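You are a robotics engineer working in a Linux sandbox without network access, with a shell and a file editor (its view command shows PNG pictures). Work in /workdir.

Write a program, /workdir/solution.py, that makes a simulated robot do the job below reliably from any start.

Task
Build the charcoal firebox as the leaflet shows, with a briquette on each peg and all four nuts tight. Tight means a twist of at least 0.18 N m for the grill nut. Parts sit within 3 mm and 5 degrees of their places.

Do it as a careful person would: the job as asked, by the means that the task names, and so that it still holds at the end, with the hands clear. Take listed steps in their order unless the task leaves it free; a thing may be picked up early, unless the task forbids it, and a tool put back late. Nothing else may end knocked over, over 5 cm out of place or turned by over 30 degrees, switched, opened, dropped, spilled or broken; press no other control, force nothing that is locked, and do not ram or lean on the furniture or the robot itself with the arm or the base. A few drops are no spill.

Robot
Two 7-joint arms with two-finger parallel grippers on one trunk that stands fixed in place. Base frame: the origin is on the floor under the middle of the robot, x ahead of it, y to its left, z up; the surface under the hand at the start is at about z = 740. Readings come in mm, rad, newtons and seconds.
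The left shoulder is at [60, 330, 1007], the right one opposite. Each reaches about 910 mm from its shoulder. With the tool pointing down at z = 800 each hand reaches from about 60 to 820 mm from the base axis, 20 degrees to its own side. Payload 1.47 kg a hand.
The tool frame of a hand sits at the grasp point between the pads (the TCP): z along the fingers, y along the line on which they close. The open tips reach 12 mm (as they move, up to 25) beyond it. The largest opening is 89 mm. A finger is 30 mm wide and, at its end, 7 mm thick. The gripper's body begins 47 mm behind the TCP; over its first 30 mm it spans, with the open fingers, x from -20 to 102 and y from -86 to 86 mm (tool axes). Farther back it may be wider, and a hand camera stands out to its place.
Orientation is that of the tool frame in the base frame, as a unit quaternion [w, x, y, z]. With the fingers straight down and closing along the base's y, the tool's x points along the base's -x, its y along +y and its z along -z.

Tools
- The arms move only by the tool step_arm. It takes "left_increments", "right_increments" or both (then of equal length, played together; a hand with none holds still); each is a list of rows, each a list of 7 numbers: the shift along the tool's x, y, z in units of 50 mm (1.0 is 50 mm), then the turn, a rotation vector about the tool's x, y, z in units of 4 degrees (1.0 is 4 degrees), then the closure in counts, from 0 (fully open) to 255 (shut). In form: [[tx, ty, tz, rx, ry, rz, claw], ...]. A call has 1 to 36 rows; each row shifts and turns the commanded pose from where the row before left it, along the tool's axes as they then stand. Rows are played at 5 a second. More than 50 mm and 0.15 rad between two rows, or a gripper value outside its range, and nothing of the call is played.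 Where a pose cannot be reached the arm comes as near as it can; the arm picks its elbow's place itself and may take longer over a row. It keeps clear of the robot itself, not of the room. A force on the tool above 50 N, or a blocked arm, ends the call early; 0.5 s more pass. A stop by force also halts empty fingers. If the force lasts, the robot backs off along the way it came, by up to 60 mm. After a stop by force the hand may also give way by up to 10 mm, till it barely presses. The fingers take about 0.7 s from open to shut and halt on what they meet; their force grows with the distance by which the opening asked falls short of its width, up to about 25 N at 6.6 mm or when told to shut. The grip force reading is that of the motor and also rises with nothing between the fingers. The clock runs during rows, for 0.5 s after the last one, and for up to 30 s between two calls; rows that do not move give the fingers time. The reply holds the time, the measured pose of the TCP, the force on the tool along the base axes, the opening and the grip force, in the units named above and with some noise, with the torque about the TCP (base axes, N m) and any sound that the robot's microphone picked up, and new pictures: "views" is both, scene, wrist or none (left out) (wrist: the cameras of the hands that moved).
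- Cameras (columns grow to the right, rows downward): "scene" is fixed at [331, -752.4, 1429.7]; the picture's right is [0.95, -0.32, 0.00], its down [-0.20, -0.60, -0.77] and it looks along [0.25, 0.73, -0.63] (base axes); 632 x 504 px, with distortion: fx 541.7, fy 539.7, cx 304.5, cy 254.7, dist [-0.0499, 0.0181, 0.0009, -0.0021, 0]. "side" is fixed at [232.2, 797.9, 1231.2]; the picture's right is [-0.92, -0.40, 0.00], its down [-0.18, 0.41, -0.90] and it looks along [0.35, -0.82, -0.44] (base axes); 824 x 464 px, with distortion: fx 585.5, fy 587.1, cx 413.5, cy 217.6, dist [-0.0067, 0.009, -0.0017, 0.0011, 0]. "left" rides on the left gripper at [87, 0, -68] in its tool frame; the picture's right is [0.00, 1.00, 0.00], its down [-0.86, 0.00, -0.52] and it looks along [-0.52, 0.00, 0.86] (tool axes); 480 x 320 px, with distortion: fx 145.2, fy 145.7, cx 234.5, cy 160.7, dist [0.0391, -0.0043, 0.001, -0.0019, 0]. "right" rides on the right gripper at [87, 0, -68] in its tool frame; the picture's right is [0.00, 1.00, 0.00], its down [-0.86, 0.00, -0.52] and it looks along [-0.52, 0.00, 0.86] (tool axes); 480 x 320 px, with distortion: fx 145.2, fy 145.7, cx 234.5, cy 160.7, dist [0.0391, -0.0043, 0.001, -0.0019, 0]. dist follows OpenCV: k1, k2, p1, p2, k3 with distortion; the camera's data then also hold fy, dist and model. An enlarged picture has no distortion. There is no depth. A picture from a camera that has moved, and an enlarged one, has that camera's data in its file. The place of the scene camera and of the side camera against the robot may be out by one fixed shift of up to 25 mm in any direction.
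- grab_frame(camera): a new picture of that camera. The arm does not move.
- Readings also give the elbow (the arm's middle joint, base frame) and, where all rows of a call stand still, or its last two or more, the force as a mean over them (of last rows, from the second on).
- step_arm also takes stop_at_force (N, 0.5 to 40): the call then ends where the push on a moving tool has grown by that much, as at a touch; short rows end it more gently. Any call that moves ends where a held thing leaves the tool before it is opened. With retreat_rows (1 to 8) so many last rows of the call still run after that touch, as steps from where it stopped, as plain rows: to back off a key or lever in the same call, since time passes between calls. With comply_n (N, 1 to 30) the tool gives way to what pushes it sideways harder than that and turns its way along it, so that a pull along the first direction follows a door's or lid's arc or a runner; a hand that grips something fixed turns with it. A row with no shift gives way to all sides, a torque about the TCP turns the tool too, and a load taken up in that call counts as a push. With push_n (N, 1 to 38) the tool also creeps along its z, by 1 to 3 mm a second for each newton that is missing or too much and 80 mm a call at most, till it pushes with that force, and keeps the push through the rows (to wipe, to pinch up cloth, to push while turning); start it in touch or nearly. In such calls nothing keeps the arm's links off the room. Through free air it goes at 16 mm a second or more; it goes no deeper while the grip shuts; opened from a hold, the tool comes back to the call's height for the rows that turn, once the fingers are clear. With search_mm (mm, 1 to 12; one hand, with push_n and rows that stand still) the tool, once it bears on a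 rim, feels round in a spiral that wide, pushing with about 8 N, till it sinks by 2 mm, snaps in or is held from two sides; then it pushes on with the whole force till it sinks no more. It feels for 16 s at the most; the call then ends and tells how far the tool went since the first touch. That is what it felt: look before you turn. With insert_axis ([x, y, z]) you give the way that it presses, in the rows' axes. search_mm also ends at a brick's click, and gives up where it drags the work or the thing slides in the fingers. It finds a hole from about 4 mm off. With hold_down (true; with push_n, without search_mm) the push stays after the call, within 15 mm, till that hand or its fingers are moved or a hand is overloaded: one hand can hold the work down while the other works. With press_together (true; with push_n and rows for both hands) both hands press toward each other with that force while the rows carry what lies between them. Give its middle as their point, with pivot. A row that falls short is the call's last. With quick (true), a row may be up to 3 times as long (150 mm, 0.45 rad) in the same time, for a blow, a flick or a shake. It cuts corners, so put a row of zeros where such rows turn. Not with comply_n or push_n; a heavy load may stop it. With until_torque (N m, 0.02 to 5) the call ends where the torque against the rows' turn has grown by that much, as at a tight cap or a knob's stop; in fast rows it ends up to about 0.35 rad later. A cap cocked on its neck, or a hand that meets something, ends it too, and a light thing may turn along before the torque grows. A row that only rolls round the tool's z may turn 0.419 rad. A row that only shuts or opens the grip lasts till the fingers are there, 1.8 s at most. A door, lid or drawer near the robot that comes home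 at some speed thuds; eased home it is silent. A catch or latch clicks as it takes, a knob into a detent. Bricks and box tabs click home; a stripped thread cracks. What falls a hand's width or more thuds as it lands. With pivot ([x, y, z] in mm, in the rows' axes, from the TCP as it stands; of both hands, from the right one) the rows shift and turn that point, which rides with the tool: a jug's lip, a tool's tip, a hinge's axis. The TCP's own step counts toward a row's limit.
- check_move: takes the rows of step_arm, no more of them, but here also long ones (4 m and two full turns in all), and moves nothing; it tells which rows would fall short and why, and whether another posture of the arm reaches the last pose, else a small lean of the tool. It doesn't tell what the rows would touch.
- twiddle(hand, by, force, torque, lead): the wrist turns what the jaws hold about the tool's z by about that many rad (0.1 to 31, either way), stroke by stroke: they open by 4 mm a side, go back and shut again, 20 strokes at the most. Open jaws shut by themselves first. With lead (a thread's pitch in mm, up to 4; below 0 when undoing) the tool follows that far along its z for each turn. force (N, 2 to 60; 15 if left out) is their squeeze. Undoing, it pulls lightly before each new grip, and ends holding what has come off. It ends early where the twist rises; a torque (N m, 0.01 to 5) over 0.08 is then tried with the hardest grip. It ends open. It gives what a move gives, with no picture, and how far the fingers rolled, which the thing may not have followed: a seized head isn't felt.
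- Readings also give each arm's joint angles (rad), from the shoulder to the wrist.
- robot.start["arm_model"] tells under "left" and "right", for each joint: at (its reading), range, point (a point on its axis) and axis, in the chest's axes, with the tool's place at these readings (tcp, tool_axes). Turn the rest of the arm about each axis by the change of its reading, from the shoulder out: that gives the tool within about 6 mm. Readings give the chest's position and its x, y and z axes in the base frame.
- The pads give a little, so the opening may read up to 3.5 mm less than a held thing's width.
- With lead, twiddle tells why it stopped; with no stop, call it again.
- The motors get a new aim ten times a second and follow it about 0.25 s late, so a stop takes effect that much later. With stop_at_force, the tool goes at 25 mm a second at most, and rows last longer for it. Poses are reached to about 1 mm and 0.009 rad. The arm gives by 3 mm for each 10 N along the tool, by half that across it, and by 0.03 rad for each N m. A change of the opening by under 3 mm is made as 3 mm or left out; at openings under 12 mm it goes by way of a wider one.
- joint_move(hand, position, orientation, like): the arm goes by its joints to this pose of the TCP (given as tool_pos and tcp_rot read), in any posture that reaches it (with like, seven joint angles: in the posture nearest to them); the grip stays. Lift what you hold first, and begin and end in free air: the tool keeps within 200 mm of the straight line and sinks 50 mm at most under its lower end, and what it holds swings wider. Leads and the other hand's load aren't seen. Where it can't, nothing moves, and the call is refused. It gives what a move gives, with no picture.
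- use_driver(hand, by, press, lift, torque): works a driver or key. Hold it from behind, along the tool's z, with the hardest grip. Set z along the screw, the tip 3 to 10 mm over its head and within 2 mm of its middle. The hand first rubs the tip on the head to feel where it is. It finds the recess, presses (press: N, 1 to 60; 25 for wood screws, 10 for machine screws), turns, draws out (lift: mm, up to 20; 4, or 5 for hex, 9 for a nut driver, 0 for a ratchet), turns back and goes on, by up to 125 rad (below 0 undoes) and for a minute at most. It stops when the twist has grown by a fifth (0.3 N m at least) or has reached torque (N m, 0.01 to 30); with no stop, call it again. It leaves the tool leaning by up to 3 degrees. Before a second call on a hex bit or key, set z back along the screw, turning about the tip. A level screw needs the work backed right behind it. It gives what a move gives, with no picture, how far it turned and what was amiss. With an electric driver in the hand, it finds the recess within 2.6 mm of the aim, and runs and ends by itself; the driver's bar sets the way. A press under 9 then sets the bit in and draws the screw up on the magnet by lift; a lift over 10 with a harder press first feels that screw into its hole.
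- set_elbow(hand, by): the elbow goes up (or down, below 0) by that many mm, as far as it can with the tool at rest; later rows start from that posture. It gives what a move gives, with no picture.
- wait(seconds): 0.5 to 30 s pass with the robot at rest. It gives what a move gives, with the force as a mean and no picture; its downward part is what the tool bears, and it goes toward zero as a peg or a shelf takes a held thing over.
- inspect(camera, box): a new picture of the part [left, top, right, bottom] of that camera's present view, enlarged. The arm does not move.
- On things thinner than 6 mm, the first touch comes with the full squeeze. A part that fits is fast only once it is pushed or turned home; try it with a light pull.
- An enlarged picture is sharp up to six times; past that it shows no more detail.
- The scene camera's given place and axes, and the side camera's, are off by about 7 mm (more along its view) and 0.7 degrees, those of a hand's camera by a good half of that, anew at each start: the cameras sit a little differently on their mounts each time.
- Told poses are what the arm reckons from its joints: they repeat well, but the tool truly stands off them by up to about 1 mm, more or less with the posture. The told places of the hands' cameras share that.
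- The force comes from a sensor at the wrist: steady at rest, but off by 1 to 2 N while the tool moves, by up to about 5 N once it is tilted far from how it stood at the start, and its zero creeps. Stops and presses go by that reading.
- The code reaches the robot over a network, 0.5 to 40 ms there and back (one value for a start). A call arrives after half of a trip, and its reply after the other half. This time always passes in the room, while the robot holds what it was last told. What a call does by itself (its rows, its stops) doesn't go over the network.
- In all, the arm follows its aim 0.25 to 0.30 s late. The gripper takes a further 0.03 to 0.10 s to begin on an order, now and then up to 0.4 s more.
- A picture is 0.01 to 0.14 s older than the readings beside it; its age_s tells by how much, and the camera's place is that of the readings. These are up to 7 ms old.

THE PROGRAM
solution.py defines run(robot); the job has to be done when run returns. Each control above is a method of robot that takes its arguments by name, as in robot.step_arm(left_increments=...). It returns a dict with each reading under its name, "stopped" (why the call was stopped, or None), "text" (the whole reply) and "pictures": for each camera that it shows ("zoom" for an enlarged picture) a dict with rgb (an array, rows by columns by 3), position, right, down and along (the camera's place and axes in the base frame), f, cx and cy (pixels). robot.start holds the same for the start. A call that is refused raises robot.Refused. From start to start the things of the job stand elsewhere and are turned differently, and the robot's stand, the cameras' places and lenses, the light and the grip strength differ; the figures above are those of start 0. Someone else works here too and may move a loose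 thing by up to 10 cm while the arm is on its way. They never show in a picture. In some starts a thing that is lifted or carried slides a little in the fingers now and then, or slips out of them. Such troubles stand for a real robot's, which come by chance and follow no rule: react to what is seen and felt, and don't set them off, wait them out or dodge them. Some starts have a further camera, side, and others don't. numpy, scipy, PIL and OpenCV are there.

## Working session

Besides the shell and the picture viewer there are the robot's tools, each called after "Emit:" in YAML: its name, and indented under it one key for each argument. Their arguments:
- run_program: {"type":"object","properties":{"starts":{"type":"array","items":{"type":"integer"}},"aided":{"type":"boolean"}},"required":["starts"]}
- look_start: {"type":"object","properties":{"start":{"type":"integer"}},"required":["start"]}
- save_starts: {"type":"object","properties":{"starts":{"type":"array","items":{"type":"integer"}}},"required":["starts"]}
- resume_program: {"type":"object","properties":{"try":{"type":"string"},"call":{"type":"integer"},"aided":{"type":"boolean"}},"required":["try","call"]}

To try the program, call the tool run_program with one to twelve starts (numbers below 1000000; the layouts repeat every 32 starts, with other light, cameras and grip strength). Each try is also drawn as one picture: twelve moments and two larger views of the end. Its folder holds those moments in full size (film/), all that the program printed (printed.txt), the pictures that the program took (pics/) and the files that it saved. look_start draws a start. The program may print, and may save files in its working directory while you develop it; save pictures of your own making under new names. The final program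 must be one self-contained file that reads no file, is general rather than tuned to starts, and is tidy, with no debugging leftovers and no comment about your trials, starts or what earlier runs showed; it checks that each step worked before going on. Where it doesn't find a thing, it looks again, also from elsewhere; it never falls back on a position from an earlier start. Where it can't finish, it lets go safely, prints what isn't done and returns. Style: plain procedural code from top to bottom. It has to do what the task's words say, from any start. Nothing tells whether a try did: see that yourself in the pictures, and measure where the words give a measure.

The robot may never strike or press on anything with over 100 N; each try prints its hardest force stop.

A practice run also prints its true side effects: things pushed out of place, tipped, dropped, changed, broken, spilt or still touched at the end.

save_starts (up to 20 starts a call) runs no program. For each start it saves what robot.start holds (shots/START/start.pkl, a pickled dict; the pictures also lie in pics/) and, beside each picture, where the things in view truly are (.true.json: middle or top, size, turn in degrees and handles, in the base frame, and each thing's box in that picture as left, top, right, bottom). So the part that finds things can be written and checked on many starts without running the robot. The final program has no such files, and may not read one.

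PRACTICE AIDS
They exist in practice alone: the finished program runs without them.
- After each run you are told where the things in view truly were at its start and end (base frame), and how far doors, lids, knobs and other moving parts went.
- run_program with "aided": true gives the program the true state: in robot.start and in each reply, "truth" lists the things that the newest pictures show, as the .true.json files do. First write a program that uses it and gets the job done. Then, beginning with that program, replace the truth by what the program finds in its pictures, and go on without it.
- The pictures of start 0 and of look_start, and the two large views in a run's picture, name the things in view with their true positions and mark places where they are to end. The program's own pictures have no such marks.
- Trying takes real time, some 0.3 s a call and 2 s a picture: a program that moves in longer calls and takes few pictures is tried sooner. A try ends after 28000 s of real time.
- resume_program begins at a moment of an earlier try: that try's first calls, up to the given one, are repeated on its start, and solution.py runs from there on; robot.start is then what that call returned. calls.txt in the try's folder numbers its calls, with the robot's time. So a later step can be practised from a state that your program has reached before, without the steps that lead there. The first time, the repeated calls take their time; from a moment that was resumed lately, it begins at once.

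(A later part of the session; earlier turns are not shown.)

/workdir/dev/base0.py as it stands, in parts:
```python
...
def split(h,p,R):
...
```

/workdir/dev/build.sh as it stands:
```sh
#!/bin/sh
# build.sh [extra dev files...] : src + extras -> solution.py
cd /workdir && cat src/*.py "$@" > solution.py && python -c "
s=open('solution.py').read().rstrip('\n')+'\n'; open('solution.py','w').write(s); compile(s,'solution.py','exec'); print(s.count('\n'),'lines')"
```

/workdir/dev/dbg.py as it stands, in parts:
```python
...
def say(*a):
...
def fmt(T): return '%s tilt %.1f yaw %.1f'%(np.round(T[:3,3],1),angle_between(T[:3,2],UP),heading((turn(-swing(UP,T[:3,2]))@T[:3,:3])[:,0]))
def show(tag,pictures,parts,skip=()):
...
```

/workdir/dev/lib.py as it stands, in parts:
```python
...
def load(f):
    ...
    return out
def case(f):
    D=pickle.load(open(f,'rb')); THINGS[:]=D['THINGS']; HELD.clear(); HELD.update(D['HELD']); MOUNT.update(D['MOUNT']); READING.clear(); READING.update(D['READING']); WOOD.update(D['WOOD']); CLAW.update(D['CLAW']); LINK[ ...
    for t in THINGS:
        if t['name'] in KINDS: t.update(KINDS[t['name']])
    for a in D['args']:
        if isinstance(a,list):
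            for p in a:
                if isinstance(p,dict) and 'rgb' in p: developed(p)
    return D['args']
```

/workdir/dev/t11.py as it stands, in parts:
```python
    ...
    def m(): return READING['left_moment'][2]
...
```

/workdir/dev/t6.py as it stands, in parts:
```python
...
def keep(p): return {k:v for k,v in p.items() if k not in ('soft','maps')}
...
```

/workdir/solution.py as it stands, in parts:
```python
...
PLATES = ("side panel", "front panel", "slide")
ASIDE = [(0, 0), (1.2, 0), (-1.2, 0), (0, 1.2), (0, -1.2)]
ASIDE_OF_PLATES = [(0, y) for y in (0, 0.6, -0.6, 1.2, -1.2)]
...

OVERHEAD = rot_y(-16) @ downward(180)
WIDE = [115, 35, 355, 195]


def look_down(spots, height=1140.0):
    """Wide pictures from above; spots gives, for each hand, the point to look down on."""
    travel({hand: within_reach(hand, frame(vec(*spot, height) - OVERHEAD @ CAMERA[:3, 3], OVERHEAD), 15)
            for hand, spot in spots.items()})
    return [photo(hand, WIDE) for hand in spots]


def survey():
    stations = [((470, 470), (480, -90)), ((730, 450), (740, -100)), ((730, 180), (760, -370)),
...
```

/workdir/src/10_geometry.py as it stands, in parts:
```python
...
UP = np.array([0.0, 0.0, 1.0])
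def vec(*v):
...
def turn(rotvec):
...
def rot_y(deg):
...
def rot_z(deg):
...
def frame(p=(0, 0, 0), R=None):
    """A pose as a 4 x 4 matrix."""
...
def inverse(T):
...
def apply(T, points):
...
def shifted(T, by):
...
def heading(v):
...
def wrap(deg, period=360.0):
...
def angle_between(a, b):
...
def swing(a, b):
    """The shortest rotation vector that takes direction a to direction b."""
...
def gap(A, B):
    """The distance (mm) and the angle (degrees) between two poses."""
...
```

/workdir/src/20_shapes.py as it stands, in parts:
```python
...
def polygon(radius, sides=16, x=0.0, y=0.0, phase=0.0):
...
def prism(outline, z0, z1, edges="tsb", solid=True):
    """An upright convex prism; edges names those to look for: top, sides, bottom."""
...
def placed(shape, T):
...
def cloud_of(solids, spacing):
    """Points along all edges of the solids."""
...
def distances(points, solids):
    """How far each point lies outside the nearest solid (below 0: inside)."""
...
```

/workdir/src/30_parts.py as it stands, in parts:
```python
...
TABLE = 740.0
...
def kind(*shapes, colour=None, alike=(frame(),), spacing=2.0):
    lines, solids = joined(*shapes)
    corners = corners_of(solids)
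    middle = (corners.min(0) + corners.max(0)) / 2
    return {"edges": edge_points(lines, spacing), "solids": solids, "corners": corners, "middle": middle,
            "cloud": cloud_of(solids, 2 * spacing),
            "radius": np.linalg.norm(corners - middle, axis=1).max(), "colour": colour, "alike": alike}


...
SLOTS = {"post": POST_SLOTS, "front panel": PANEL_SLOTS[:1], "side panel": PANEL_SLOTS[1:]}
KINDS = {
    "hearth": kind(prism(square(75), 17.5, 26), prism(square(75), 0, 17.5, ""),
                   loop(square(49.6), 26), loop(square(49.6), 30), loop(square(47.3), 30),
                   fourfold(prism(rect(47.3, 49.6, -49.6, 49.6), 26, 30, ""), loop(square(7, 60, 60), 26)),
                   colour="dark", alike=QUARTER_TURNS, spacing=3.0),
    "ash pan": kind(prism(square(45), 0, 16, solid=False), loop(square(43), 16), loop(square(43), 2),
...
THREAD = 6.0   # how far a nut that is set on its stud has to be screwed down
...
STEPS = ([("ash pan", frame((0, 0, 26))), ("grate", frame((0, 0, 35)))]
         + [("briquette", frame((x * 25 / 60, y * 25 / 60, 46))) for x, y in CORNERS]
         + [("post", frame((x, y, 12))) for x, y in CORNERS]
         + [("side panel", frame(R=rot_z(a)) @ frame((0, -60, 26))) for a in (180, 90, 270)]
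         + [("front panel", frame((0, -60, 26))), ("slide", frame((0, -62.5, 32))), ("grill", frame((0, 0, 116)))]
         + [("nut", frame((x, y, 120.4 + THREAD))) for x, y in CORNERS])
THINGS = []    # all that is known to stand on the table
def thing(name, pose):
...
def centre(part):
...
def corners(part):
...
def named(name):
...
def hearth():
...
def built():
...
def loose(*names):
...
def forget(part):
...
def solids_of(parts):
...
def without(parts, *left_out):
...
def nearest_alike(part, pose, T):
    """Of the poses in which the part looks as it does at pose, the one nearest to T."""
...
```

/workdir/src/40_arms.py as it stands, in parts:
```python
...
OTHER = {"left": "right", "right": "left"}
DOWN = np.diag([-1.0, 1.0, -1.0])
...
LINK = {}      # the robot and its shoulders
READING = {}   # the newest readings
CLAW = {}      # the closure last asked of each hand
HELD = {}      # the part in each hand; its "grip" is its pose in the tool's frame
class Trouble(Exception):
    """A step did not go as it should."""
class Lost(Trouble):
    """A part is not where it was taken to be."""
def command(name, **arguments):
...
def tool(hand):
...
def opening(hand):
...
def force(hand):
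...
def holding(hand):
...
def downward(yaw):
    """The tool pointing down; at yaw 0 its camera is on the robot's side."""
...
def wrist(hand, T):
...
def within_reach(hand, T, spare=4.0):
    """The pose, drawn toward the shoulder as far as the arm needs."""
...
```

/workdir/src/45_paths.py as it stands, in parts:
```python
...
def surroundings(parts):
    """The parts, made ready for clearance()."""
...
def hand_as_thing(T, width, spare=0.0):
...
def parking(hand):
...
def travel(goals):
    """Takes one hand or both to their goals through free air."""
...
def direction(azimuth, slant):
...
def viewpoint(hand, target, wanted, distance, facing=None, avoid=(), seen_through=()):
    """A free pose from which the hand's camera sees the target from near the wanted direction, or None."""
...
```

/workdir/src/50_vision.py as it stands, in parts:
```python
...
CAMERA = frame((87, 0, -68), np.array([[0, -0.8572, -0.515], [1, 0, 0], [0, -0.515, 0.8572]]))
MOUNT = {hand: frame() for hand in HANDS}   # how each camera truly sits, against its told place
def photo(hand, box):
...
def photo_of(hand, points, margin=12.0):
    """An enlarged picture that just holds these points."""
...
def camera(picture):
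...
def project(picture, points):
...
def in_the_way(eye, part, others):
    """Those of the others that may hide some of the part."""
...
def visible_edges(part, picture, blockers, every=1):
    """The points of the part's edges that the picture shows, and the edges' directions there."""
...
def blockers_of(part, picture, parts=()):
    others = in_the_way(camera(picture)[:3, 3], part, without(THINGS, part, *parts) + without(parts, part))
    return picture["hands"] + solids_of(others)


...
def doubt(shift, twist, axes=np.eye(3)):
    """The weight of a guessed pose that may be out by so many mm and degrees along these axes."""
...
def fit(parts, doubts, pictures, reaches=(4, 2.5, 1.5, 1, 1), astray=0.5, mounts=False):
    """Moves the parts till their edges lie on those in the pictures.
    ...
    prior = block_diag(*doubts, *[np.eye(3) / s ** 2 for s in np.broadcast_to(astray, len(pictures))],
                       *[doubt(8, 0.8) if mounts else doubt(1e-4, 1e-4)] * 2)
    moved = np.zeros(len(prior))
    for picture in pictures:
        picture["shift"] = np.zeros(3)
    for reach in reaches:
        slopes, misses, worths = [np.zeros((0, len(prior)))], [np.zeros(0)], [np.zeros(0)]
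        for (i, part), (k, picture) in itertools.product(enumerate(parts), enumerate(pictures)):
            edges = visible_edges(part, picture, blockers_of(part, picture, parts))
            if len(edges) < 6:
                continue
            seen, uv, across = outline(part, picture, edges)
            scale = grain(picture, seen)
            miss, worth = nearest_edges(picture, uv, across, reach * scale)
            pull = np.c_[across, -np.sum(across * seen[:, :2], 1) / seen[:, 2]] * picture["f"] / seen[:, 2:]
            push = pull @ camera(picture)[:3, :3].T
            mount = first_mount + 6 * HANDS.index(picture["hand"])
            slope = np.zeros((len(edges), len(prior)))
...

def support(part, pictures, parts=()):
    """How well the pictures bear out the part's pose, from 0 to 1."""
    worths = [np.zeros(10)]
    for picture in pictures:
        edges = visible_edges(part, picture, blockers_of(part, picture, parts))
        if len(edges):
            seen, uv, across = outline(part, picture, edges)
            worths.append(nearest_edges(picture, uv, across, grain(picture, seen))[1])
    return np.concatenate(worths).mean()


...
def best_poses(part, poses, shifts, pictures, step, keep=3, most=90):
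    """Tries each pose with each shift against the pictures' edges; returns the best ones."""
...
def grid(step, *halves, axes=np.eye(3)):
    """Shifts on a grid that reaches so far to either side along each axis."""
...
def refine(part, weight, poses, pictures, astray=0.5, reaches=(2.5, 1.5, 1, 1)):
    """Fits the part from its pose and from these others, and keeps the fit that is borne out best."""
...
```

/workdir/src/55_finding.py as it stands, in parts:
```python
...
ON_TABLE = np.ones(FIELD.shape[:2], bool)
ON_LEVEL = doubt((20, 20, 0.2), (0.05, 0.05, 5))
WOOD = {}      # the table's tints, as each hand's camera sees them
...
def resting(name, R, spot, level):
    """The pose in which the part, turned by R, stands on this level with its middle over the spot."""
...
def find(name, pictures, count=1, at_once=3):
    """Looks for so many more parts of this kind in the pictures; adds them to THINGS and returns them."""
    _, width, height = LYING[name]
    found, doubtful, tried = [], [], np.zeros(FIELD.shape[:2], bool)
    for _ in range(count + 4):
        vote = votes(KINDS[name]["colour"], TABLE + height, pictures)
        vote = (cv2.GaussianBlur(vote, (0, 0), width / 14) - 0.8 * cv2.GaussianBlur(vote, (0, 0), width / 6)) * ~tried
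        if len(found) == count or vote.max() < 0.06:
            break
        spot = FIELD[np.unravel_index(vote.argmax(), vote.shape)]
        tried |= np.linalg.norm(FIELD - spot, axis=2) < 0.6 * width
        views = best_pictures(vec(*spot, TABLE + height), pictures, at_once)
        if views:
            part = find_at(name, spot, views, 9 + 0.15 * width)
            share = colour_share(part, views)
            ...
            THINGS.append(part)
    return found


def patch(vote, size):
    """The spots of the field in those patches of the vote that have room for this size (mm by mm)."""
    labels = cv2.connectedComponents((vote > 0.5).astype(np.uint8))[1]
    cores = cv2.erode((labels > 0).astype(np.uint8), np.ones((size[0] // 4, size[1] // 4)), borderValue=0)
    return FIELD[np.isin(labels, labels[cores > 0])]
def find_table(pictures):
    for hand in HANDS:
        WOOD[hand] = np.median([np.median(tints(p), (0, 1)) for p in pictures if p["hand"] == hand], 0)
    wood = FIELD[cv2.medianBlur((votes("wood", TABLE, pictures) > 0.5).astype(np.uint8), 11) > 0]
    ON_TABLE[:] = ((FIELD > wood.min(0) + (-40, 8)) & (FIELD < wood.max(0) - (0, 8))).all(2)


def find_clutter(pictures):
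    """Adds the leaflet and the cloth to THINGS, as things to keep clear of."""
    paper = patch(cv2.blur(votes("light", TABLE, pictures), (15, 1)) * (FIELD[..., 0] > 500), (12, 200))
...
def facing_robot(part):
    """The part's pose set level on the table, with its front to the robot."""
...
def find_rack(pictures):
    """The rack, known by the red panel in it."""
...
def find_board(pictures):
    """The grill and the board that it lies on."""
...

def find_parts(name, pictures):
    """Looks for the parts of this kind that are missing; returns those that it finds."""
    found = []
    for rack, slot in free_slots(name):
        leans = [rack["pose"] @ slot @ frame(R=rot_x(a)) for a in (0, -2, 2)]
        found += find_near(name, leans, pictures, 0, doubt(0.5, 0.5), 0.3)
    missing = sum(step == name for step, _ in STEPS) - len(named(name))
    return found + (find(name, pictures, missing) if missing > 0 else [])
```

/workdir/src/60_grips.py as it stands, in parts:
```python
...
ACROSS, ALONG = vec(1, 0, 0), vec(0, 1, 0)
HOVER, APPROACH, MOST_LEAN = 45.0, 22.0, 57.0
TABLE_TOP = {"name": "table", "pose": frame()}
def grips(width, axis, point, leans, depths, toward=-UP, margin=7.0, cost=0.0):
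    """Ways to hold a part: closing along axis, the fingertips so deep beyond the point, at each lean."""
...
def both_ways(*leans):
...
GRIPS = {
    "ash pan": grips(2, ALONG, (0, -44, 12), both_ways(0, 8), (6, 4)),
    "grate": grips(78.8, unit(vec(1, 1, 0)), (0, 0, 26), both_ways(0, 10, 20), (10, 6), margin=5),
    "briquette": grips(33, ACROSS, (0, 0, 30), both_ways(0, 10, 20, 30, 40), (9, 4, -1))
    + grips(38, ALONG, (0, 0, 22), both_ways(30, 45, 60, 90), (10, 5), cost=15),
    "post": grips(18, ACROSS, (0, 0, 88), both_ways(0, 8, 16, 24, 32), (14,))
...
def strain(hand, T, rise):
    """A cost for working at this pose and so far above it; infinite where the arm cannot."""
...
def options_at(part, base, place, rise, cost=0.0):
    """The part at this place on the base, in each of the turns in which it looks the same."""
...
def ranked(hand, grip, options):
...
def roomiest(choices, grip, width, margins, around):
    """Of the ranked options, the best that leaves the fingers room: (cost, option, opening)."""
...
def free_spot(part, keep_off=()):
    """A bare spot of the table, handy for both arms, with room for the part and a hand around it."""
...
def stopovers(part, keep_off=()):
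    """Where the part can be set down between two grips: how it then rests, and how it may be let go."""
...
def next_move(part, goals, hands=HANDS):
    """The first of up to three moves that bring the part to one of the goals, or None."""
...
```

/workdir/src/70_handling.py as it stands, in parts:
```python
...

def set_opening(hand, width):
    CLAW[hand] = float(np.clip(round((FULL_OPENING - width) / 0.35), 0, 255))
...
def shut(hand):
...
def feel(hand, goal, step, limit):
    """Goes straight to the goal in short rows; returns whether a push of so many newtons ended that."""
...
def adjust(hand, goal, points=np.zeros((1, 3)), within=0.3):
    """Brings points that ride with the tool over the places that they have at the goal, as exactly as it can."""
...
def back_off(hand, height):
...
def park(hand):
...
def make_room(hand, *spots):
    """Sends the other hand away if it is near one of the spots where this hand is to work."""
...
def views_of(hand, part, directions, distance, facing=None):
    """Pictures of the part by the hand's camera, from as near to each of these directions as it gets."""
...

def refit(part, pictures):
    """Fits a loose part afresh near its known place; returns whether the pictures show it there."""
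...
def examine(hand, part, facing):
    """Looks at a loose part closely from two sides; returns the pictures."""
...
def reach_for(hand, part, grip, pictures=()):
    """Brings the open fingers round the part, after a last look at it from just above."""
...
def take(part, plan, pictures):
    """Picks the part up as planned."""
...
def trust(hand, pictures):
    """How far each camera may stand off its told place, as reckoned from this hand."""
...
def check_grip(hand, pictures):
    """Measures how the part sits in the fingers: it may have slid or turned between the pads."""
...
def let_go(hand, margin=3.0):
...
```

```bash
cd /workdir; python - <<'E'
def sub(f,a,b):
    s=open(f).read(); assert a in s,(f,a); open(f,'w').write(s.replace(a,b,1))
sub('src/50_vision.py','''    others = in_the_way(camera(picture)[:3, 3], part, without(THINGS, part, *parts) + without(parts, part))
    return picture["hands"] + solids_of(others)''','''    others = without(THINGS, part, *parts, *part.get("members", ())) + without(parts, part)
    return picture["hands"] + solids_of(in_the_way(camera(picture)[:3, 3], part, others))''')
sub('src/50_vision.py','''def support(part, pictures, parts=()):''','''def support(part, pictures):''')
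sub('src/50_vision.py','''        edges = visible_edges(part, picture, blockers_of(part, picture, parts))
        if len(edges):''','''        edges = visible_edges(part, picture, blockers_of(part, picture))
        if len(edges):''')
sub('src/30_parts.py','''            "cloud": cloud_of(solids, 2 * spacing),
''','''            "cloud": cloud_of(solids, 2 * spacing), "shape": (lines, solids),
''')
E
cat > src/80_building.py <<'E'
# ---------------------------------------------------------------- putting parts in

# How far above its seat each part first meets what guides it, and what that is.
ENTRY = {"ash pan": 4, "grate": 7, "briquette": 26, "post": 14, "side panel": 90, "front panel": 90, "slide": 42,
         "grill": 16, "nut": 11.6 - THREAD}
GUIDES = {"grate": "ash pan", "briquette": "grate", "side panel": "post", "front panel": "post",
          "slide": "front panel", "grill": "post", "nut": "post"}
PLATES = ("side panel", "front panel", "slide")
ASIDE = [(0, 0), (1.2, 0), (-1.2, 0), (0, 1.2), (0, -1.2)]
ASIDE_OF_PLATES = [(0, y) for y in (0, 0.6, -0.6, 1.2, -1.2)]


def follow_hearth():
    """What is built goes where the hearth goes."""
    for part in built():
        part["pose"] = hearth()["pose"] @ part["sits"]


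def firebox():
    """The hearth and what is built on it, as one thing."""
    shapes = [hearth()["shape"]] + [placed(part["shape"], part["sits"]) for part in built()]
    return {"name": "firebox", "pose": hearth()["pose"], "members": [hearth()] + built(), **kind(*shapes, spacing=4.0)}


def find_firebox_again(hand):
    """Looks from above for the firebox, which no longer stands where it did."""
    whole = firebox()
    park(OTHER[hand])
    pictures = [p for dx in (-110, 40) for p in look_down({hand: centre(whole)[:2] + (dx, 0)})]
    turned = [whole["pose"] @ frame(R=rot_z(a)) for a in range(-40, 41, 2)]
    poses = best_poses(whole, turned, grid(4.0, 120, 120, 0), pictures, 4.0, keep=5, most=150)
    if refine(whole, ON_LEVEL, poses, pictures, reaches=(4, 2.5, 1.5, 1, 1)) < 0.3:
        raise Trouble("the hearth is not to be found")
    hearth()["pose"] = whole["pose"]
    follow_hearth()


def guides_of(name, place):
    reach = {"nut": 10, "side panel": 70, "front panel": 70}.get(name, 100)
    return [part for part in built()
            if part["name"] == GUIDES.get(name) and np.linalg.norm((part["place"] - place)[:2, 3]) < reach]


def guided(pose, guides):
    """The pose, shifted and turned as far as its guides stand off their places."""
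    if not guides:
        return pose
    due, found = [], []
    for part in guides:
        top = part["corners"][part["corners"][:, 2] > part["corners"][:, 2].max() - 45]
        due.append(apply(nearest_alike(part, hearth()["pose"] @ part["place"], part["pose"]), top)[:, :2] @ (1, 1j))
        found.append(apply(part["pose"], top)[:, :2] @ (1, 1j))
    due, found = np.concatenate(due), np.concatenate(found)
    R = rot_z(np.angle(np.vdot(due - due.mean(), found - found.mean()), deg=True))
    return frame(vec(found.mean().real, found.mean().imag, 0) - R @ vec(due.mean().real, due.mean().imag, 0), R) @ pose


def watch(hand, seat, rise):
    """Sets the other hand's camera where it sees this hand's part go in, from its own side."""
    other, part = OTHER[hand], HELD[hand]
    side, T = 1 if other == "left" else -1, seat @ inverse(part["grip"])
    azimuth = side * np.clip(120 + wrap(side * heading(T[:3, 1]) - 120, 180), 75, 140)
    target = apply(seat, part["middle"])
    target[2] = apply(seat, part["corners"])[:, 2].min() + rise - 8
    working = [hand_as_thing(shifted(T, height * UP), part["width"], 10.0) for height in (0, rise, rise + 80)]
    pose = viewpoint(other, target, direction(azimuth, 55), 330, avoid=working, seen_through=built() + [part])
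    try:
        travel({other: parking(other) if pose is None else pose})
    except Trouble as trouble:
        say("watch", trouble)
        park(other)


def locate(base, parts, pictures, hand):
    """Measures the base, these parts on it and what the hand holds, all against each other.

    Returns whether the pictures show the base near where it was.
    """
    held, before, astray = [HELD[hand]] if hand in HELD else [], base["pose"], trust(hand, pictures)
    turned = [before @ frame(R=rot_z(a)) for a in (-1.5, 0, 1.5)]
    refine(base, doubt((1.5, 1.5, 0.5), (0.1, 0.1, 0.5)),
           best_poses(base, turned, grid(0.8, 6, 6, 0), pictures, 0.8, keep=2, most=200), pictures, astray)
    follow_hearth()
    seen = support(firebox() if base is hearth() else base, pictures)
    if seen < 0.27:
        say("base lost", seen); show("lost", pictures, [base])
        return False
    for part in parts:
        refine(part, doubt((1, 1, 0.5), 1), best_poses(part, [part["pose"]], grid(0.7, 4, 4, 0), pictures, 0.7),
               pictures, astray)
    fit([base] + parts + held, [doubt((1, 1, 0.5), (0.1, 0.1, 0.5))] + [doubt((1, 1, 0.5), 1)] * len(parts)
        + [doubt((1, 0.7, 1), 1, tool(hand)[:3, :3])] * len(held), pictures, (2, 1.5, 1, 1), astray)
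    for part in parts:
        part["sits"] = inverse(base["pose"]) @ part["pose"]
    follow_hearth()
    for part in held:
        part["grip"] = inverse(tool(hand)) @ part["pose"]
    say("build", np.round(gap(before, base["pose"]), 2), round(seen, 2), [round(support(p, pictures), 2) for p in [base] + parts + held],
        np.round(pictures[-1]["shift"], 1), [np.round((p["sits"] - p["place"])[:3, 3], 1) for p in parts if "place" in p])
    show("build", pictures, [base] + parts + held)
    return True


def line_up(hand, goal):
    """Holds the part over its place and measures both by the cameras of both hands.

    Returns the poses in which the part enters its guides and in which it is seated.
    """
    part, base, rise = HELD[hand], goal["base"], goal["rise"]
    guides = guides_of(part["name"], goal["place"]) if base is hearth() else []
    for _ in range(3):
        seat = base["pose"] @ goal["place"]
        travel({hand: shifted(seat, rise * UP) @ inverse(part["grip"])})
        watch(hand, seat, rise)
        mouth = apply(seat, part["middle"])
        mouth[2] = corners(part)[:, 2].min() - APPROACH
        pictures = [photo_of(h, np.r_[corners(part), mouth + grid(45, 45, 45, 0)]) for h in (hand, OTHER[hand])]
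        check_grip(hand, pictures)
        if locate(base, guides, pictures, hand):
            seat = base["pose"] @ goal["place"]
            entry = shifted(guided(seat, guides), (rise - APPROACH) * UP)
            return entry, seat if "panel" in part["name"] else guided(seat, guides)
        if base is hearth():
            find_firebox_again(OTHER[hand])
    raise Trouble(f"the {base['name']} is not to be seen under the {part['name']}")


def lower(hand, entry, seat):
    """Lowers the held part, trying a little to each side where it meets a rim; returns whether it is seated."""
    part = HELD[hand]
    height = corners(part)[:, 2]
    leading = apply(part["grip"], part["corners"][height < height.min() + 3])
    depth = entry[2, 3] - seat[2, 3]
    for aside in ASIDE_OF_PLATES if part["name"] in PLATES else ASIDE:
        above = shifted(entry, entry[:3, :3] @ vec(*aside, 3))
        adjust(hand, above @ inverse(part["grip"]), leading)
        lined_up = inverse(above) @ tool(hand)
        met = feel(hand, shifted(above, -(3 + min(7, depth + 2)) * UP) @ lined_up, 1.2, 5)
        say("peck", aside, round(part["pose"][2, 3] - entry[2, 3], 1))
        if part["pose"][2, 3] < entry[2, 3] - min(2.5, depth / 2):
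            break
        back_off(hand, above[2, 3] - part["pose"][2, 3])
    else:
        return False
    if not met and depth > 12:
        met = feel(hand, shifted(seat, 4 * UP) @ lined_up, 4.0, 6)
    if not met and depth > 5:
        feel(hand, shifted(seat, -2 * UP) @ lined_up, 1.0, 6)
    say("short", round(part["pose"][2, 3] - seat[2, 3], 1))
    return part["pose"][2, 3] < seat[2, 3] + 2


def check_seat(hand, part, goal):
    """Looks how the part sits that was let go; it counts as built in only if it is in its place."""
    base, place = goal["base"], goal["place"]
    pictures = [photo_of(h, corners(part), 30) for h in (hand, OTHER[hand])]
    locate(base, [part], pictures, hand)
    distance, angle = gap(shifted(part["pose"], centre(part) - part["pose"][:3, 3]),
                          frame(apply(base["pose"] @ place, part["middle"]), (base["pose"] @ place)[:3, :3]))
    say("seat", part["name"], round(support(part, pictures), 2), round(distance, 1), round(angle, 1))
    if support(part, pictures) < 0.35:
        raise Lost(f"the {part['name']} is not where it was let go")
    if distance > 2.7 or angle > (10 if part["name"] == "nut" else 4.5):
        raise Trouble(f"the {part['name']} sits {distance:.1f} mm and {angle:.1f} degrees off its place")
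    if base is hearth():
        part.update(place=place, sits=inverse(base["pose"]) @ part["pose"])


def put_in(hand, goal):
    """Lowers the held part into its place and lets go."""
    part = HELD[hand]
    for _ in range(3):
        entry, seat = line_up(hand, goal)
        if lower(hand, entry, seat) or not holding(hand):
            let_go(hand)
            part["pose"] = seat
            return check_seat(hand, part, goal)
        feel(hand, shifted(tool(hand), (entry[2, 3] + 10 - part["pose"][2, 3]) * UP), 4.0, 15)
    raise Trouble(f"the {part['name']} would not go in")


def set_down(hand, goal):
    part = HELD[hand]
    make_room(hand, goal["pose"][:3, 3])
    travel({hand: shifted(goal["pose"], goal["rise"] * UP) @ inverse(part["grip"])})
    check_grip(hand, [photo_of(hand, corners(part), 25)])
    T = goal["pose"] @ inverse(part["grip"])
    adjust(hand, shifted(T, 15 * UP), within=1.5)
    if not feel(hand, shifted(T, 6 * UP), 4.0, 5):
        feel(hand, shifted(T, -1.5 * UP), 1.0, 3)
    let_go(hand, 4.0)


def deliver(hand, goal):
    if goal["base"] is TABLE_TOP:
        set_down(hand, goal)
    else:
        put_in(hand, goal)


def put_back(hand):
    """Frees the hand of a part that it could not put in."""
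    part = HELD[hand]
    grip, around = inverse(part["grip"]), surroundings(without(THINGS, part))
    as_held = resting(part["name"], part["pose"][:3, :3], free_spot(part), TABLE)
    options = [option for _, options in stopovers(part) for option in options]
    options += options_at(part, TABLE_TOP, as_held, 30, 200)
    goal = roomiest(ranked(hand, grip, options), grip, part["width"], [3.0], around)[1]
    deliver(hand, goal or options[-len(part["alike"])])


def screw_down(hand):
    """Turns the nut between the open fingers till it is tight; returns whether the twist was reached."""
    for lead in (PITCH, PITCH, PITCH, 0.0):
        reply = command("twiddle", hand=hand, by=14.0, lead=lead, torque=TIGHT, force=60.0 if lead == 0 else 15.0)
        say("twiddle", reply["stopped"], reply["text"].split("chest axes")[1].split("\n", 1)[1].replace("\n", " / "))
        if "torque" in (reply["stopped"] or ""):
            reply = command("twiddle", hand=hand, by=1.2, torque=1.3 * TIGHT, force=60.0)
            say("twiddle", reply["stopped"], reply["text"].split("chest axes")[1].split("\n", 1)[1].replace("\n", " / "))
            return True
    return False


def tighten(nut):
    """Screws down a nut that is set on its stud, and looks whether it went all the way."""
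    home = shifted(nut["place"], -THREAD * UP)
    grip = shifted(GRIPS["nut"][0]["holding"], -0.5 * UP)
    for _ in range(3):
        upright = options_at(nut, hearth(), shifted(home, (nut["sits"] - home)[:3, 3]), HOVER)
        choices = [(cost + np.linalg.norm(tool(hand)[:3, 3] - centre(nut)) / 20, hand, option["pose"])
                   for hand in HANDS for cost, option in ranked(hand, grip, upright)]
        if not choices:
            break
        _, hand, nut["pose"] = min(choices, key=lambda choice: choice[0])
        try:
            park(OTHER[hand])
            set_opening(hand, 36)
            reach_for(hand, nut, grip)
            twisted = screw_down(hand)
            back_off(hand, HOVER)
            pictures = views_of(hand, nut, [direction(heading(LINK[hand] - centre(nut)), 55)], 150)
        except Trouble as trouble:
            print(f"Trying again: {trouble}.")
            back_off(hand, HOVER)
            continue
        post = guides_of("nut", home)
        nut["pose"] = hearth()["pose"] @ home
        locate(hearth(), post, pictures, hand)
        refine(nut, doubt(1.0, 0.2), best_poses(nut, [nut["pose"]], grid(0.8, 2.4, 2.4, 8), pictures, 0.8), pictures)
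        nut["sits"] = inverse(hearth()["pose"]) @ nut["pose"]
        say("nut", twisted, round(nut["support"], 2), np.round((nut["sits"] - home)[:3, 3], 1), fmt(post[0]["sits"]))
        show("nut", pictures, [nut] + post)
        if twisted and gap(nut["sits"], home)[0] < 2.7:
            return
    raise Trouble("a nut would not tighten")


E
cat > src/85_survey.py <<'E'
# ---------------------------------------------------------------- the job

STATIONS = [((470, 470), (480, -90)), ((730, 450), (740, -100)), ((730, 180), (760, -370)), ((470, 180), (480, -370))]
SURVEYS = [(vec(0, 0), 1140.0), (vec(-70, 60), 1100.0), (vec(-30, -70), 1170.0)]
HANDY = 525.0   # with the hearth so far ahead, a hand that points straight down reaches all of it
MOVABLE = ("ash pan", "grate", "briquette", "slide", "nut")


def survey(aside, height):
    """Pictures of the whole table."""
    return [picture for spots in STATIONS for picture in look_down(dict(zip(HANDS, aside + spots)), height)]


def calibrate(overview):
    """Finds how the cameras sit on the hands, from the hearth seen at three turns of each wrist."""
    base, pictures = hearth(), []
    base["pose"] = facing_robot(base)
    for hand, side in zip(HANDS, (1, -1)):
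        for azimuth, slant, yaw in ((90, 28, 90), (180, 10, 180), (180, 35, 270)):
            pictures += views_of(hand, base, [direction(azimuth * side, slant)], 300, frame(R=downward(yaw * side)))
    fit([base], [ON_LEVEL], pictures, (16, 12, 8, 6, 4, 2.5, 1.5, 1), mounts=True)
    fit([base], [ON_LEVEL], pictures + overview, (3, 2, 1.5, 1, 1), mounts=True)
    say("calibrate", [round(support(base, [p]), 2) for p in pictures], fmt(base["pose"]), [fmt(m) for m in MOUNT.values()])
    return pictures


def take_stock():
    """Looks the table over, from other places again where need be, and finds what stands on it."""
    for aside, height in SURVEYS:
        THINGS.clear()
        MOUNT.update({hand: frame() for hand in HANDS})
        overview = survey(aside, height)
        find_table(overview)
        find_clutter(overview)
        if not find("hearth", overview, at_once=1):
            continue
        close_ups = calibrate(overview)
        if min(support(hearth(), [picture]) for picture in close_ups) < 0.3:
            continue
        find_rack(overview)
        for name in SLOTS:
            find_in_rack(name, overview)
        find_board(overview)
        if named("rack") and named("grill"):
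            fixed = named("hearth") + named("rack") + named("board")
            fit(fixed, [ON_LEVEL] * len(fixed), close_ups + overview, (3, 2, 1.5, 1, 1), mounts=True)
            for name in MOVABLE:
                find_parts(name, overview)
            return
    raise Trouble("the hearth, the rack and the grill were not all to be seen")


def look_around(name, spot):
    """Looks for a part of this kind around the spot where one was."""
    hand = "left" if spot[1] > 40 else "right"
    make_room(hand, spot)
    pictures = [p for aside in ((-70, 50), (-10, -50), (50, 40)) for p in look_down({hand: spot[:2] + aside}, 1070.0)]
    say("look around", name, spot); keep("around", pictures, name)
    return find_parts(name, pictures)


def look_everywhere(name):
    for aside, height in SURVEYS:
        pictures = survey(aside, height)
        say("look everywhere", name); keep("everywhere", pictures, name)
        if find_parts(name, pictures):
            return
    raise Trouble(f"no {name} is to be found")


def move(part, goals):
    """One pick and place that brings the part to one of the goals, or to a stop on the way there."""
    try:
        plan = next_move(part, goals)
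        hand = plan["hand"] if plan else "left" if centre(part)[1] > 0 else "right"
        pictures = examine(hand, part, plan["start"] @ plan["way"]["taking"] if plan else None)
        plan = next_move(part, goals, [hand])
        if not plan:
            raise Trouble(f"no hand gets at the {part['name']}")
        say("plan", part["name"], plan["hand"], round(plan["cost"], 1), plan["opening"], fmt(plan["start"] @ plan["way"]["taking"] @ frame(R=DOWN)), plan["goal"]["base"]["name"], fmt(plan["goal"]["pose"] @ plan["way"]["holding"] @ frame(R=DOWN)))
        take(part, plan, pictures)
        deliver(plan["hand"], plan["goal"])
    except Lost as trouble:
        print(f"Looking again: {trouble}.")
        forget(part)
        if not look_around(part["name"], centre(part)):
            look_everywhere(part["name"])
    except Trouble as trouble:
        print(f"Trying again: {trouble}.")
        for hand in list(HELD):
            put_back(hand)


def standing_in(zone, parts):
    return [part for part in parts if distances(apply(part["pose"], part["cloud"]), zone["solids"]).min() < 0]


def zone_around(points, margin):
    """The space over these points and so far around them."""
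    rim = cv2.convexHull((points[:, None, :2] + polygon(margin, 8)).reshape(-1, 2).astype(np.float32))[:, 0]
    return {"pose": frame(), **kind(prism(rim.astype(float), TABLE - 10, TABLE + 100, ""), spacing=50.0)}


def clear_away(zone, names):
    """Sets the loose parts of these kinds that lie in the zone down elsewhere."""
    for _ in range(8):
        blocking = standing_in(zone, loose(*names))
        if not blocking:
            return
        part = blocking[0]
        move(part, [o for _, options in stopovers(part, [zone]) for o in options if o["base"] is TABLE_TOP])
    raise Trouble("what lies in the way could not be moved")


def free_pull():
    """The longest useful shift of the hearth toward the robot that leaves the boards and the cloth alone."""
    outline, fixed = corners(hearth()), named("rack") + named("board") + named("cloth")
    for pull, aside in itertools.product(np.arange(centre(hearth())[0] - HANDY, 20, -10), (0, 12, -12, 24, -24)):
        shift = vec(-pull, aside, 0)
        if not standing_in(zone_around(np.r_[outline + 0.1 * shift, outline + shift], 5.0), fixed):
            return shift
    return None


def draw_hearth_near():
    """Slides a hearth that stands too far off toward the robot, by its near rim."""
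    base = hearth()
    pinches = [way["holding"] for way in grips(14, ALONG, (0, -48.5, 26), both_ways(0, 6), (0,))]
    for _ in range(3):
        shift = free_pull()
        if shift is None:
            return
        clear_away(zone_around(np.r_[corners(base), corners(base) + shift], 20.0), MOVABLE)
        costs = [(sum(strain(hand, shifted(base["pose"] @ pinch, s), HOVER) for s in (0, shift)), hand, pinch)
                 for hand in HANDS for pinch in pinches]
        _, hand, pinch = min(costs, key=lambda choice: choice[0])
        make_room(hand, centre(base), centre(base) + shift)
        set_opening(hand, 14)
        travel({hand: shifted(base["pose"] @ pinch, 90 * UP)})
        if locate(base, [], [photo_of(hand, corners(base))], hand):
            travel({hand: shifted(base["pose"] @ pinch, 12 * UP)})
            adjust(hand, shifted(base["pose"] @ pinch, 7 * UP), within=1.0)
            feel(hand, shifted(base["pose"] @ pinch, -2 * UP), 1.0, 3)
            shut(hand)
            start = tool(hand)
            say("pinch", opening(hand), force(hand), fmt(inverse(base["pose"]) @ start))
            feel(hand, shifted(start, shift + 0.5 * UP), 5.0, 25)
            say("drawn", opening(hand), force(hand))
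            base["pose"] = shifted(base["pose"], (tool(hand) - start)[:3, 3] * (1, 1, 0))
            set_opening(hand, 14)
            back_off(hand, 90)
            if locate(base, [], [photo_of(hand, corners(base))], hand):
                continue
        find_firebox_again(hand)


def install(name, place):
    """Brings a part of this kind to its place on the hearth, the nearest first."""
    if name == "slide":
        for stand in named("slide's stand"):
            clear_away(zone_around(corners(stand), 18.0), ("briquette", "nut"))
    for _ in range(9):
        if not loose(name):
            look_everywhere(name)
        parts = sorted(loose(name), key=lambda part: centre(part)[0])
        goals = options_at(parts[0], hearth(), place, ENTRY[name] + APPROACH)
        part = next((part for part in parts if next_move(part, goals)), parts[0])
        move(part, goals)
        if "place" in part:
            return part
    raise Trouble(f"the {name} would not go to its place")


def clear_hands():
    """Sets down what a hand still holds, and takes both hands away."""
    for hand in HANDS:
        for step in (put_back, lay_down):
            try:
                if hand in HELD:
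                    step(hand)
            except Trouble as trouble:
                print(f"While letting go: {trouble}.")
    for hand in HANDS:
        try:
            park(hand)
        except Trouble:
            back_off(hand, 120)


def run(robot):
    chest = vec(*robot.start["chest position"])
    LINK.update(robot=robot, left=chest + (60, 330, 0), right=chest + (60, -330, 0), lenses=robot.start["pictures"])
    READING.update(robot.start)
    CLAW.update(left=0.0, right=0.0)
    done = 0
    try:
        take_stock()
        draw_hearth_near()
        for name, place in STEPS:
            part = install(name, place)
            if name == "nut":
                tighten(part)
            done += 1
        print("The firebox is built and its four nuts are tight.")
    except Trouble as trouble:
        print(f"Stopped, as {trouble}. Not done: {', '.join(name for name, _ in STEPS[done:])}.")
    clear_hands()
E
python - <<'E'
def sub(f,a,b):
    s=open(f).read(); assert a in s,(f,a); open(f,'w').write(s.replace(a,b,1))
sub('src/55_finding.py','''def find_parts(name, pictures):
    """Looks for the parts of this kind that are missing; returns those that it finds."""
    found = []
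''','''def find_in_rack(name, pictures):
    found = []
''')
sub('src/55_finding.py','''    missing = sum(''','''    return found


def find_parts(name, pictures):
    """Looks for the parts of this kind that are missing; returns those that it finds."""
    found = find_in_rack(name, pictures)
    missing = sum(''')
sub('src/70_handling.py','''def refit(''','''def look_down(spots, height=1140.0):
    """Wide pictures from above; spots gives, for each hand, the point to look down on."""
    travel({hand: within_reach(hand, frame(vec(*spot, height) - OVERHEAD @ CAMERA[:3, 3], OVERHEAD), 15)
            for hand, spot in spots.items()})
    return [photo(hand, WIDE) for hand in spots]


def refit(''')
sub('src/70_handling.py','''def set_opening(''','''OVERHEAD = rot_y(-16) @ downward(180)
WIDE = [115, 35, 355, 195]


def set_opening(''')
sub('src/80_building.py','''ASIDE = [''','''PITCH, TIGHT = 1.0, 0.2
ASIDE = [''')
sub('src/80_building.py','''def screw_down(''','''def lay_down(hand):
    """Lowers the held part straight down till something bears it, and lets go."""
    feel(hand, shifted(tool(hand), (TABLE - corners(HELD[hand])[:, 2].min()) * UP), 4.0, 4)
    let_go(hand)


def screw_down(''')
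sub('src/85_survey.py','''    for hand in HANDS:
        for step in (put_back, lay_down):
            try:
                if hand in HELD:
                    step(hand)
            except Trouble as trouble:
                print(f"While letting go: {trouble}.")
''','''    for hand, step in itertools.product(HANDS, (put_back, lay_down)):
        try:
            if hand in HELD:
                step(hand)
        except Trouble as trouble:
            print(f"While letting go: {trouble}.")
''')
E
python - <<'E'
import pickle,glob
for i in (0,3,7,12,20):
    D=pickle.load(open(f'/workdir/shots/{i}/start.pkl','rb')); print(D['chest position'],D['chest axes'][0],{k:(v['point'] if 'point' in v else '') for k,v in {}.items()}, str(D['arm_model']['left'])[:150])
E
```

```text
[-0.0, -0.1, 1007.0] [1.0, 0.0004, 0.0] {} {'at': [0.67178, -0.34523, -0.27489, 2.17922, -0.09564, 1.29678, -2.70299], 'range': [[-3.05433, 3.05433], [-2.02458, 2.05949], [-3.05433, 3.05433], [
[0.0, 0.0, 1007.1] [1.0, 0.0, 0.0] {} {'at': [1.11527, -0.66706, -0.62814, 2.17311, -0.37228, 1.53798, -2.5316], 'range': [[-3.05433, 3.05433], [-2.02458, 2.05949], [-3.05433, 3.05433], [-
[0.1, 0.0, 1007.0] [1.0, 0.0004, 0.0] {} {'at': [-0.62012, 0.13212, -0.05236, 1.75807, 0.00785, 1.24896, 2.4679], 'range': [[-3.05433, 3.05433], [-2.02458, 2.05949], [-3.05433, 3.05433], [-0.
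[-0.0, -0.0, 1007.1] [1.0, 0.0004, 0.0] {} {'at': [1.08682, -0.38485, -0.66148, 1.971, -0.23038, 1.47934, -2.66023], 'range': [[-3.05433, 3.05433], [-2.02458, 2.05949], [-3.05433, 3.05433], [-0
[0.1, -0.0, 1006.9] [1.0, 0.0004, 0.0] {} {'at': [-0.5969, 0.13317, -0.05236, 1.76191, 0.00733, 1.24634, 2.49041], 'range': [[-3.05433, 3.05433], [-2.02458, 2.05949], [-3.05433, 3.05433], [-0.
```

```bash
cd /workdir; df -h . | tail -1; du -sh runs; cat > dev/dbg.py <<'E'


import pickle, time, traceback, builtins
np.set_printoptions(precision=2,suppress=True,linewidth=200,legacy='1.25')
COUNT=[0]
_command=command
def command(name,**a):
    COUNT[0]+=1
    r=_command(name,**a)
    if r.get('stopped') and 'as much as was asked' not in r['stopped'] and 'twist' not in r['stopped']: say('STOPPED',name,r['stopped'][:200])
    extra=[l for l in r.get('text','').split('\n') if l and not l.startswith(('t:','left_','right_','chest','stopped','fingers rolled','strokes'))] if name!='inspect' else []
    if extra: say('TEXT',' / '.join(extra)[:260])
    return r
def say(*a):
    with open('log.txt','a') as f: builtins.print('%4d %6.1f'%(COUNT[0],READING.get('t',0)),*a,file=f)
def print(*a): builtins.print(*a); say('PRINT',*a)
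def fmt(T): return '%s tilt %.1f yaw %.1f'%(np.round(T[:3,3],1),angle_between(T[:3,2],UP),heading((turn(-swing(UP,T[:3,2]))@T[:3,:3])[:,0]))
def show(tag,pictures,parts,skip=()):
    ims=[]; keep=list(THINGS); THINGS[:]=without(THINGS,*skip)
    for p in pictures:
        im=(255*(p['rgb'][...,::-1]/255.)**.6).astype(np.uint8).copy()
        for part in parts:
            e=visible_edges(part,p,blockers_of(part,p,parts))
            for u in project(p,apply(part['pose'],e[:,:3])):
                cv2.circle(im,tuple(np.round(u*16).astype(int)),9,(0,255,0) if part['colour']=='red' else (0,0,255),-1,cv2.LINE_AA,4)
        ims.append(im)
    THINGS[:]=keep
    cv2.imwrite('v%04d_%s.jpg'%(COUNT[0],tag),np.hstack(ims),[1,88])
_IDS={id(v):(n,k) for n,m in KINDS.items() for k,v in m.items() if k in ('edges','solids','corners','cloud','shape','alike') and type(v) is not tuple or k=='shape'}
class _P(pickle.Pickler):
    def persistent_id(self,o): return _IDS.get(id(o))
class _U(pickle.Unpickler):
    def persistent_load(self,i): return KINDS[i[0]][i[1]]
def slim(o):
    if isinstance(o,dict) and 'rgb' in o: return {k:v for k,v in o.items() if k not in ('soft','maps','colours')}
    if isinstance(o,(list,tuple)): return type(o)(slim(v) for v in o)
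    if isinstance(o,dict) and "pose" not in o: return {k:slim(v) for k,v in o.items()}
    return o
def save(path,a=()):
    _P(open(path,'wb')).dump(dict(args=slim(a),THINGS=THINGS,HELD=HELD,MOUNT=MOUNT,READING=READING,WOOD=WOOD,CLAW=CLAW,ON_TABLE=ON_TABLE,count=COUNT[0],lenses={h:{q:LINK['lenses'][h][q] for q in ('f','cx','cy')} for h in HANDS}))
def dump(tag): save('state_%04d.pkl'%COUNT[0]); say('STATE',tag)
def keep(tag,*a): save('case_%04d_%s.pkl'%(COUNT[0],tag),a)
def restore(path):
    D=_U(open(path,'rb')).load()
    for t in D['THINGS']:
        if t['name'] in KINDS: t.update(KINDS[t['name']])
    THINGS[:]=D['THINGS']; MOUNT.update(D['MOUNT']); CLAW.update(D['CLAW']); HELD.update(D['HELD']); WOOD.update(D['WOOD']); ON_TABLE[:]=D['ON_TABLE']; COUNT[0]=D['count']
    LINK['lenses']=D.get('lenses',{h:{'f':145.2,'cx':234.5,'cy':160.7} for h in HANDS})
def recorded(f):
    def g(*a,**k):
        keep(f.__name__,*a); return f(*a,**k)
    return g
for _n in ('locate','check_grip','refit','find_table','calibrate'): globals()[_n]=recorded(globals()[_n])
_take_stock,_draw,_install,_tighten,_run,_move=take_stock,draw_hearth_near,install,tighten,run,move
class Enough(Exception): pass
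def take_stock():
    if RESUME: restore(RESUME)
    else:
        _take_stock(); dump('stock'); say('THINGS',[(t['name'],np.round(centre(t)).astype(int).tolist()) for t in THINGS])
def draw_hearth_near():
    if not built(): _draw(); dump('drawn')
def install(name,place):
    for p in built():
        if p['name']==name and np.allclose(p['place'],place): return p
    if len(built())>=LAST: raise Enough()
    p=_install(name,place); dump(name); return p
def move(part,goals):
    if COUNT[0] and not glob.glob('state_%04d.pkl'%COUNT[0]): dump('before move')
    return _move(part,goals)
def tighten(nut):
    if not nut.get('tight'): _tighten(nut); nut['tight']=True; dump('tight')
import glob
def run(robot):
    robot.start.setdefault('pictures',{})
    try: _run(robot)
    except Enough: pass
    except Exception:
        say(traceback.format_exc()); keep('crash'); builtins.print(traceback.format_exc()[-300:])
E
cat > dev/go.sh <<'E'
#!/bin/sh
# go.sh LAST [run call] : build a logged test that stops once LAST parts are in; with run+call it resumes there
cd /workdir; f=None
if [ -n "$2" ]; then d=$(ls -d runs/$2*); f=$(printf "'%s/state_%04d.pkl'" /workdir/$d $3); fi
echo "RESUME,LAST=$f,$1" > dev/cfg.py; dev/build.sh dev/dbg.py dev/cfg.py $EXTRA
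E
python - <<'E'
s=open('/workdir/dev/lib.py').read()
s=s.replace("def case(f):\n    D=pickle.load(open(f,'rb'));","class _U(pickle.Unpickler):\n    def persistent_load(self,i): return KINDS[i[0]][i[1]]\ndef keep(*a): pass\ndef case(f):\n    D=_U(open(glob.glob(f if f[0] in './' else '/workdir/runs/'+f)[0],'rb')).load(); ON_TABLE[:]=D.get('ON_TABLE',True);")
open('/workdir/dev/lib.py','w').write(s)
E
dev/go.sh 99 025 541
```

```text
/dev/vda        252G  2.3G   79G   3% /
737M	runs
1986 lines
```

Emit:
resume_program:
  try: "025_start26"
  call: 541

```text
start 26: the program ran to its end; ended at 1744 s after 273 calls; force stops 0; side effects: none; picture: runs/029_start26/film.png
truly, at the start (base frame, mm): cast iron hearth middle [520.0, 149.0, 755.0], turned -90.0 degrees; corner post middle [580.0, 305.0, 810.0], turned -90.0 degrees; corner post middle [642.0, 305.0, 810.0], turned -90.0 degrees; corner post middle [704.0, 305.0, 810.0], turned -90.0 degrees; corner post middle [766.0, 305.0, 810.0], turned -90.0 degrees; side panel middle [672.0, 455.0, 792.0], turned -90.0 degrees; side panel middle [720.0, 455.0, 792.0], turned -90.0 degrees; side panel middle [768.0, 455.0, 792.0], turned -90.0 degrees; front panel middle [621.0, 455.0, 792.0], turned -90.0 degrees; draft slide middle [398.0, 517.0, 744.0], turned -54.0 degrees; ash pan middle [537.0, -5.0, 756.0], turned -90.0 degrees; fire grate middle [537.0, -126.0, 766.0], turned -90.0 degrees; hex briquette middle [526.0, -208.0, 768.0], turned -143.0 degrees; hex briquette middle [686.0, -170.0, 768.0], turned 168.0 degrees; hex briquette middle [631.0, -166.0, 768.0], turned 89.0 degrees; hex briquette middle [731.0, -275.0, 760.0], turned -131.0 degrees
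truly, at the end (base frame, mm): cast iron hearth middle [520.0, 149.0, 755.0], turned -90.0 degrees; corner post middle [580.0, 89.0, 812.0], turned -94.0 degrees; corner post middle [580.0, 209.0, 812.0], turned -94.0 degrees; corner post middle [460.0, 90.0, 812.0], turned -92.0 degrees; corner post middle [460.0, 209.0, 812.0], turned -94.0 degrees; side panel middle [580.0, 149.0, 810.0], turned 90.0 degrees; side panel middle [520.0, 90.0, 810.0], turned -180.0 degrees; side panel middle [520.0, 209.0, 810.0], turned -180.0 degrees; front panel middle [458.0, 149.0, 810.0], turned -90.0 degrees; draft slide middle [449.0, 149.0, 797.0], turned -90.0 degrees; fire grate middle [520.0, 150.0, 793.0], turned -90.0 degrees; hex briquette middle [546.0, 125.0, 806.0], turned -89.0 degrees; hex briquette middle [495.0, 124.0, 806.0], turned 151.0 degrees; hex briquette middle [545.0, 175.0, 806.0], turned 150.0 degrees; hex briquette middle [496.0, 175.0, 806.0], turned -150.0 degrees; top grill middle [521.0, 149.0, 858.0], turned -90.0 degrees
Looking again: the nut is not where it was.
Trying again: the nut sits 5.9 mm and 0.4 degrees off its place.
Trying again: the nut sits 13.3 mm and 0.1 degrees off its place.
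The firebox is built and its four nuts are tight.
```

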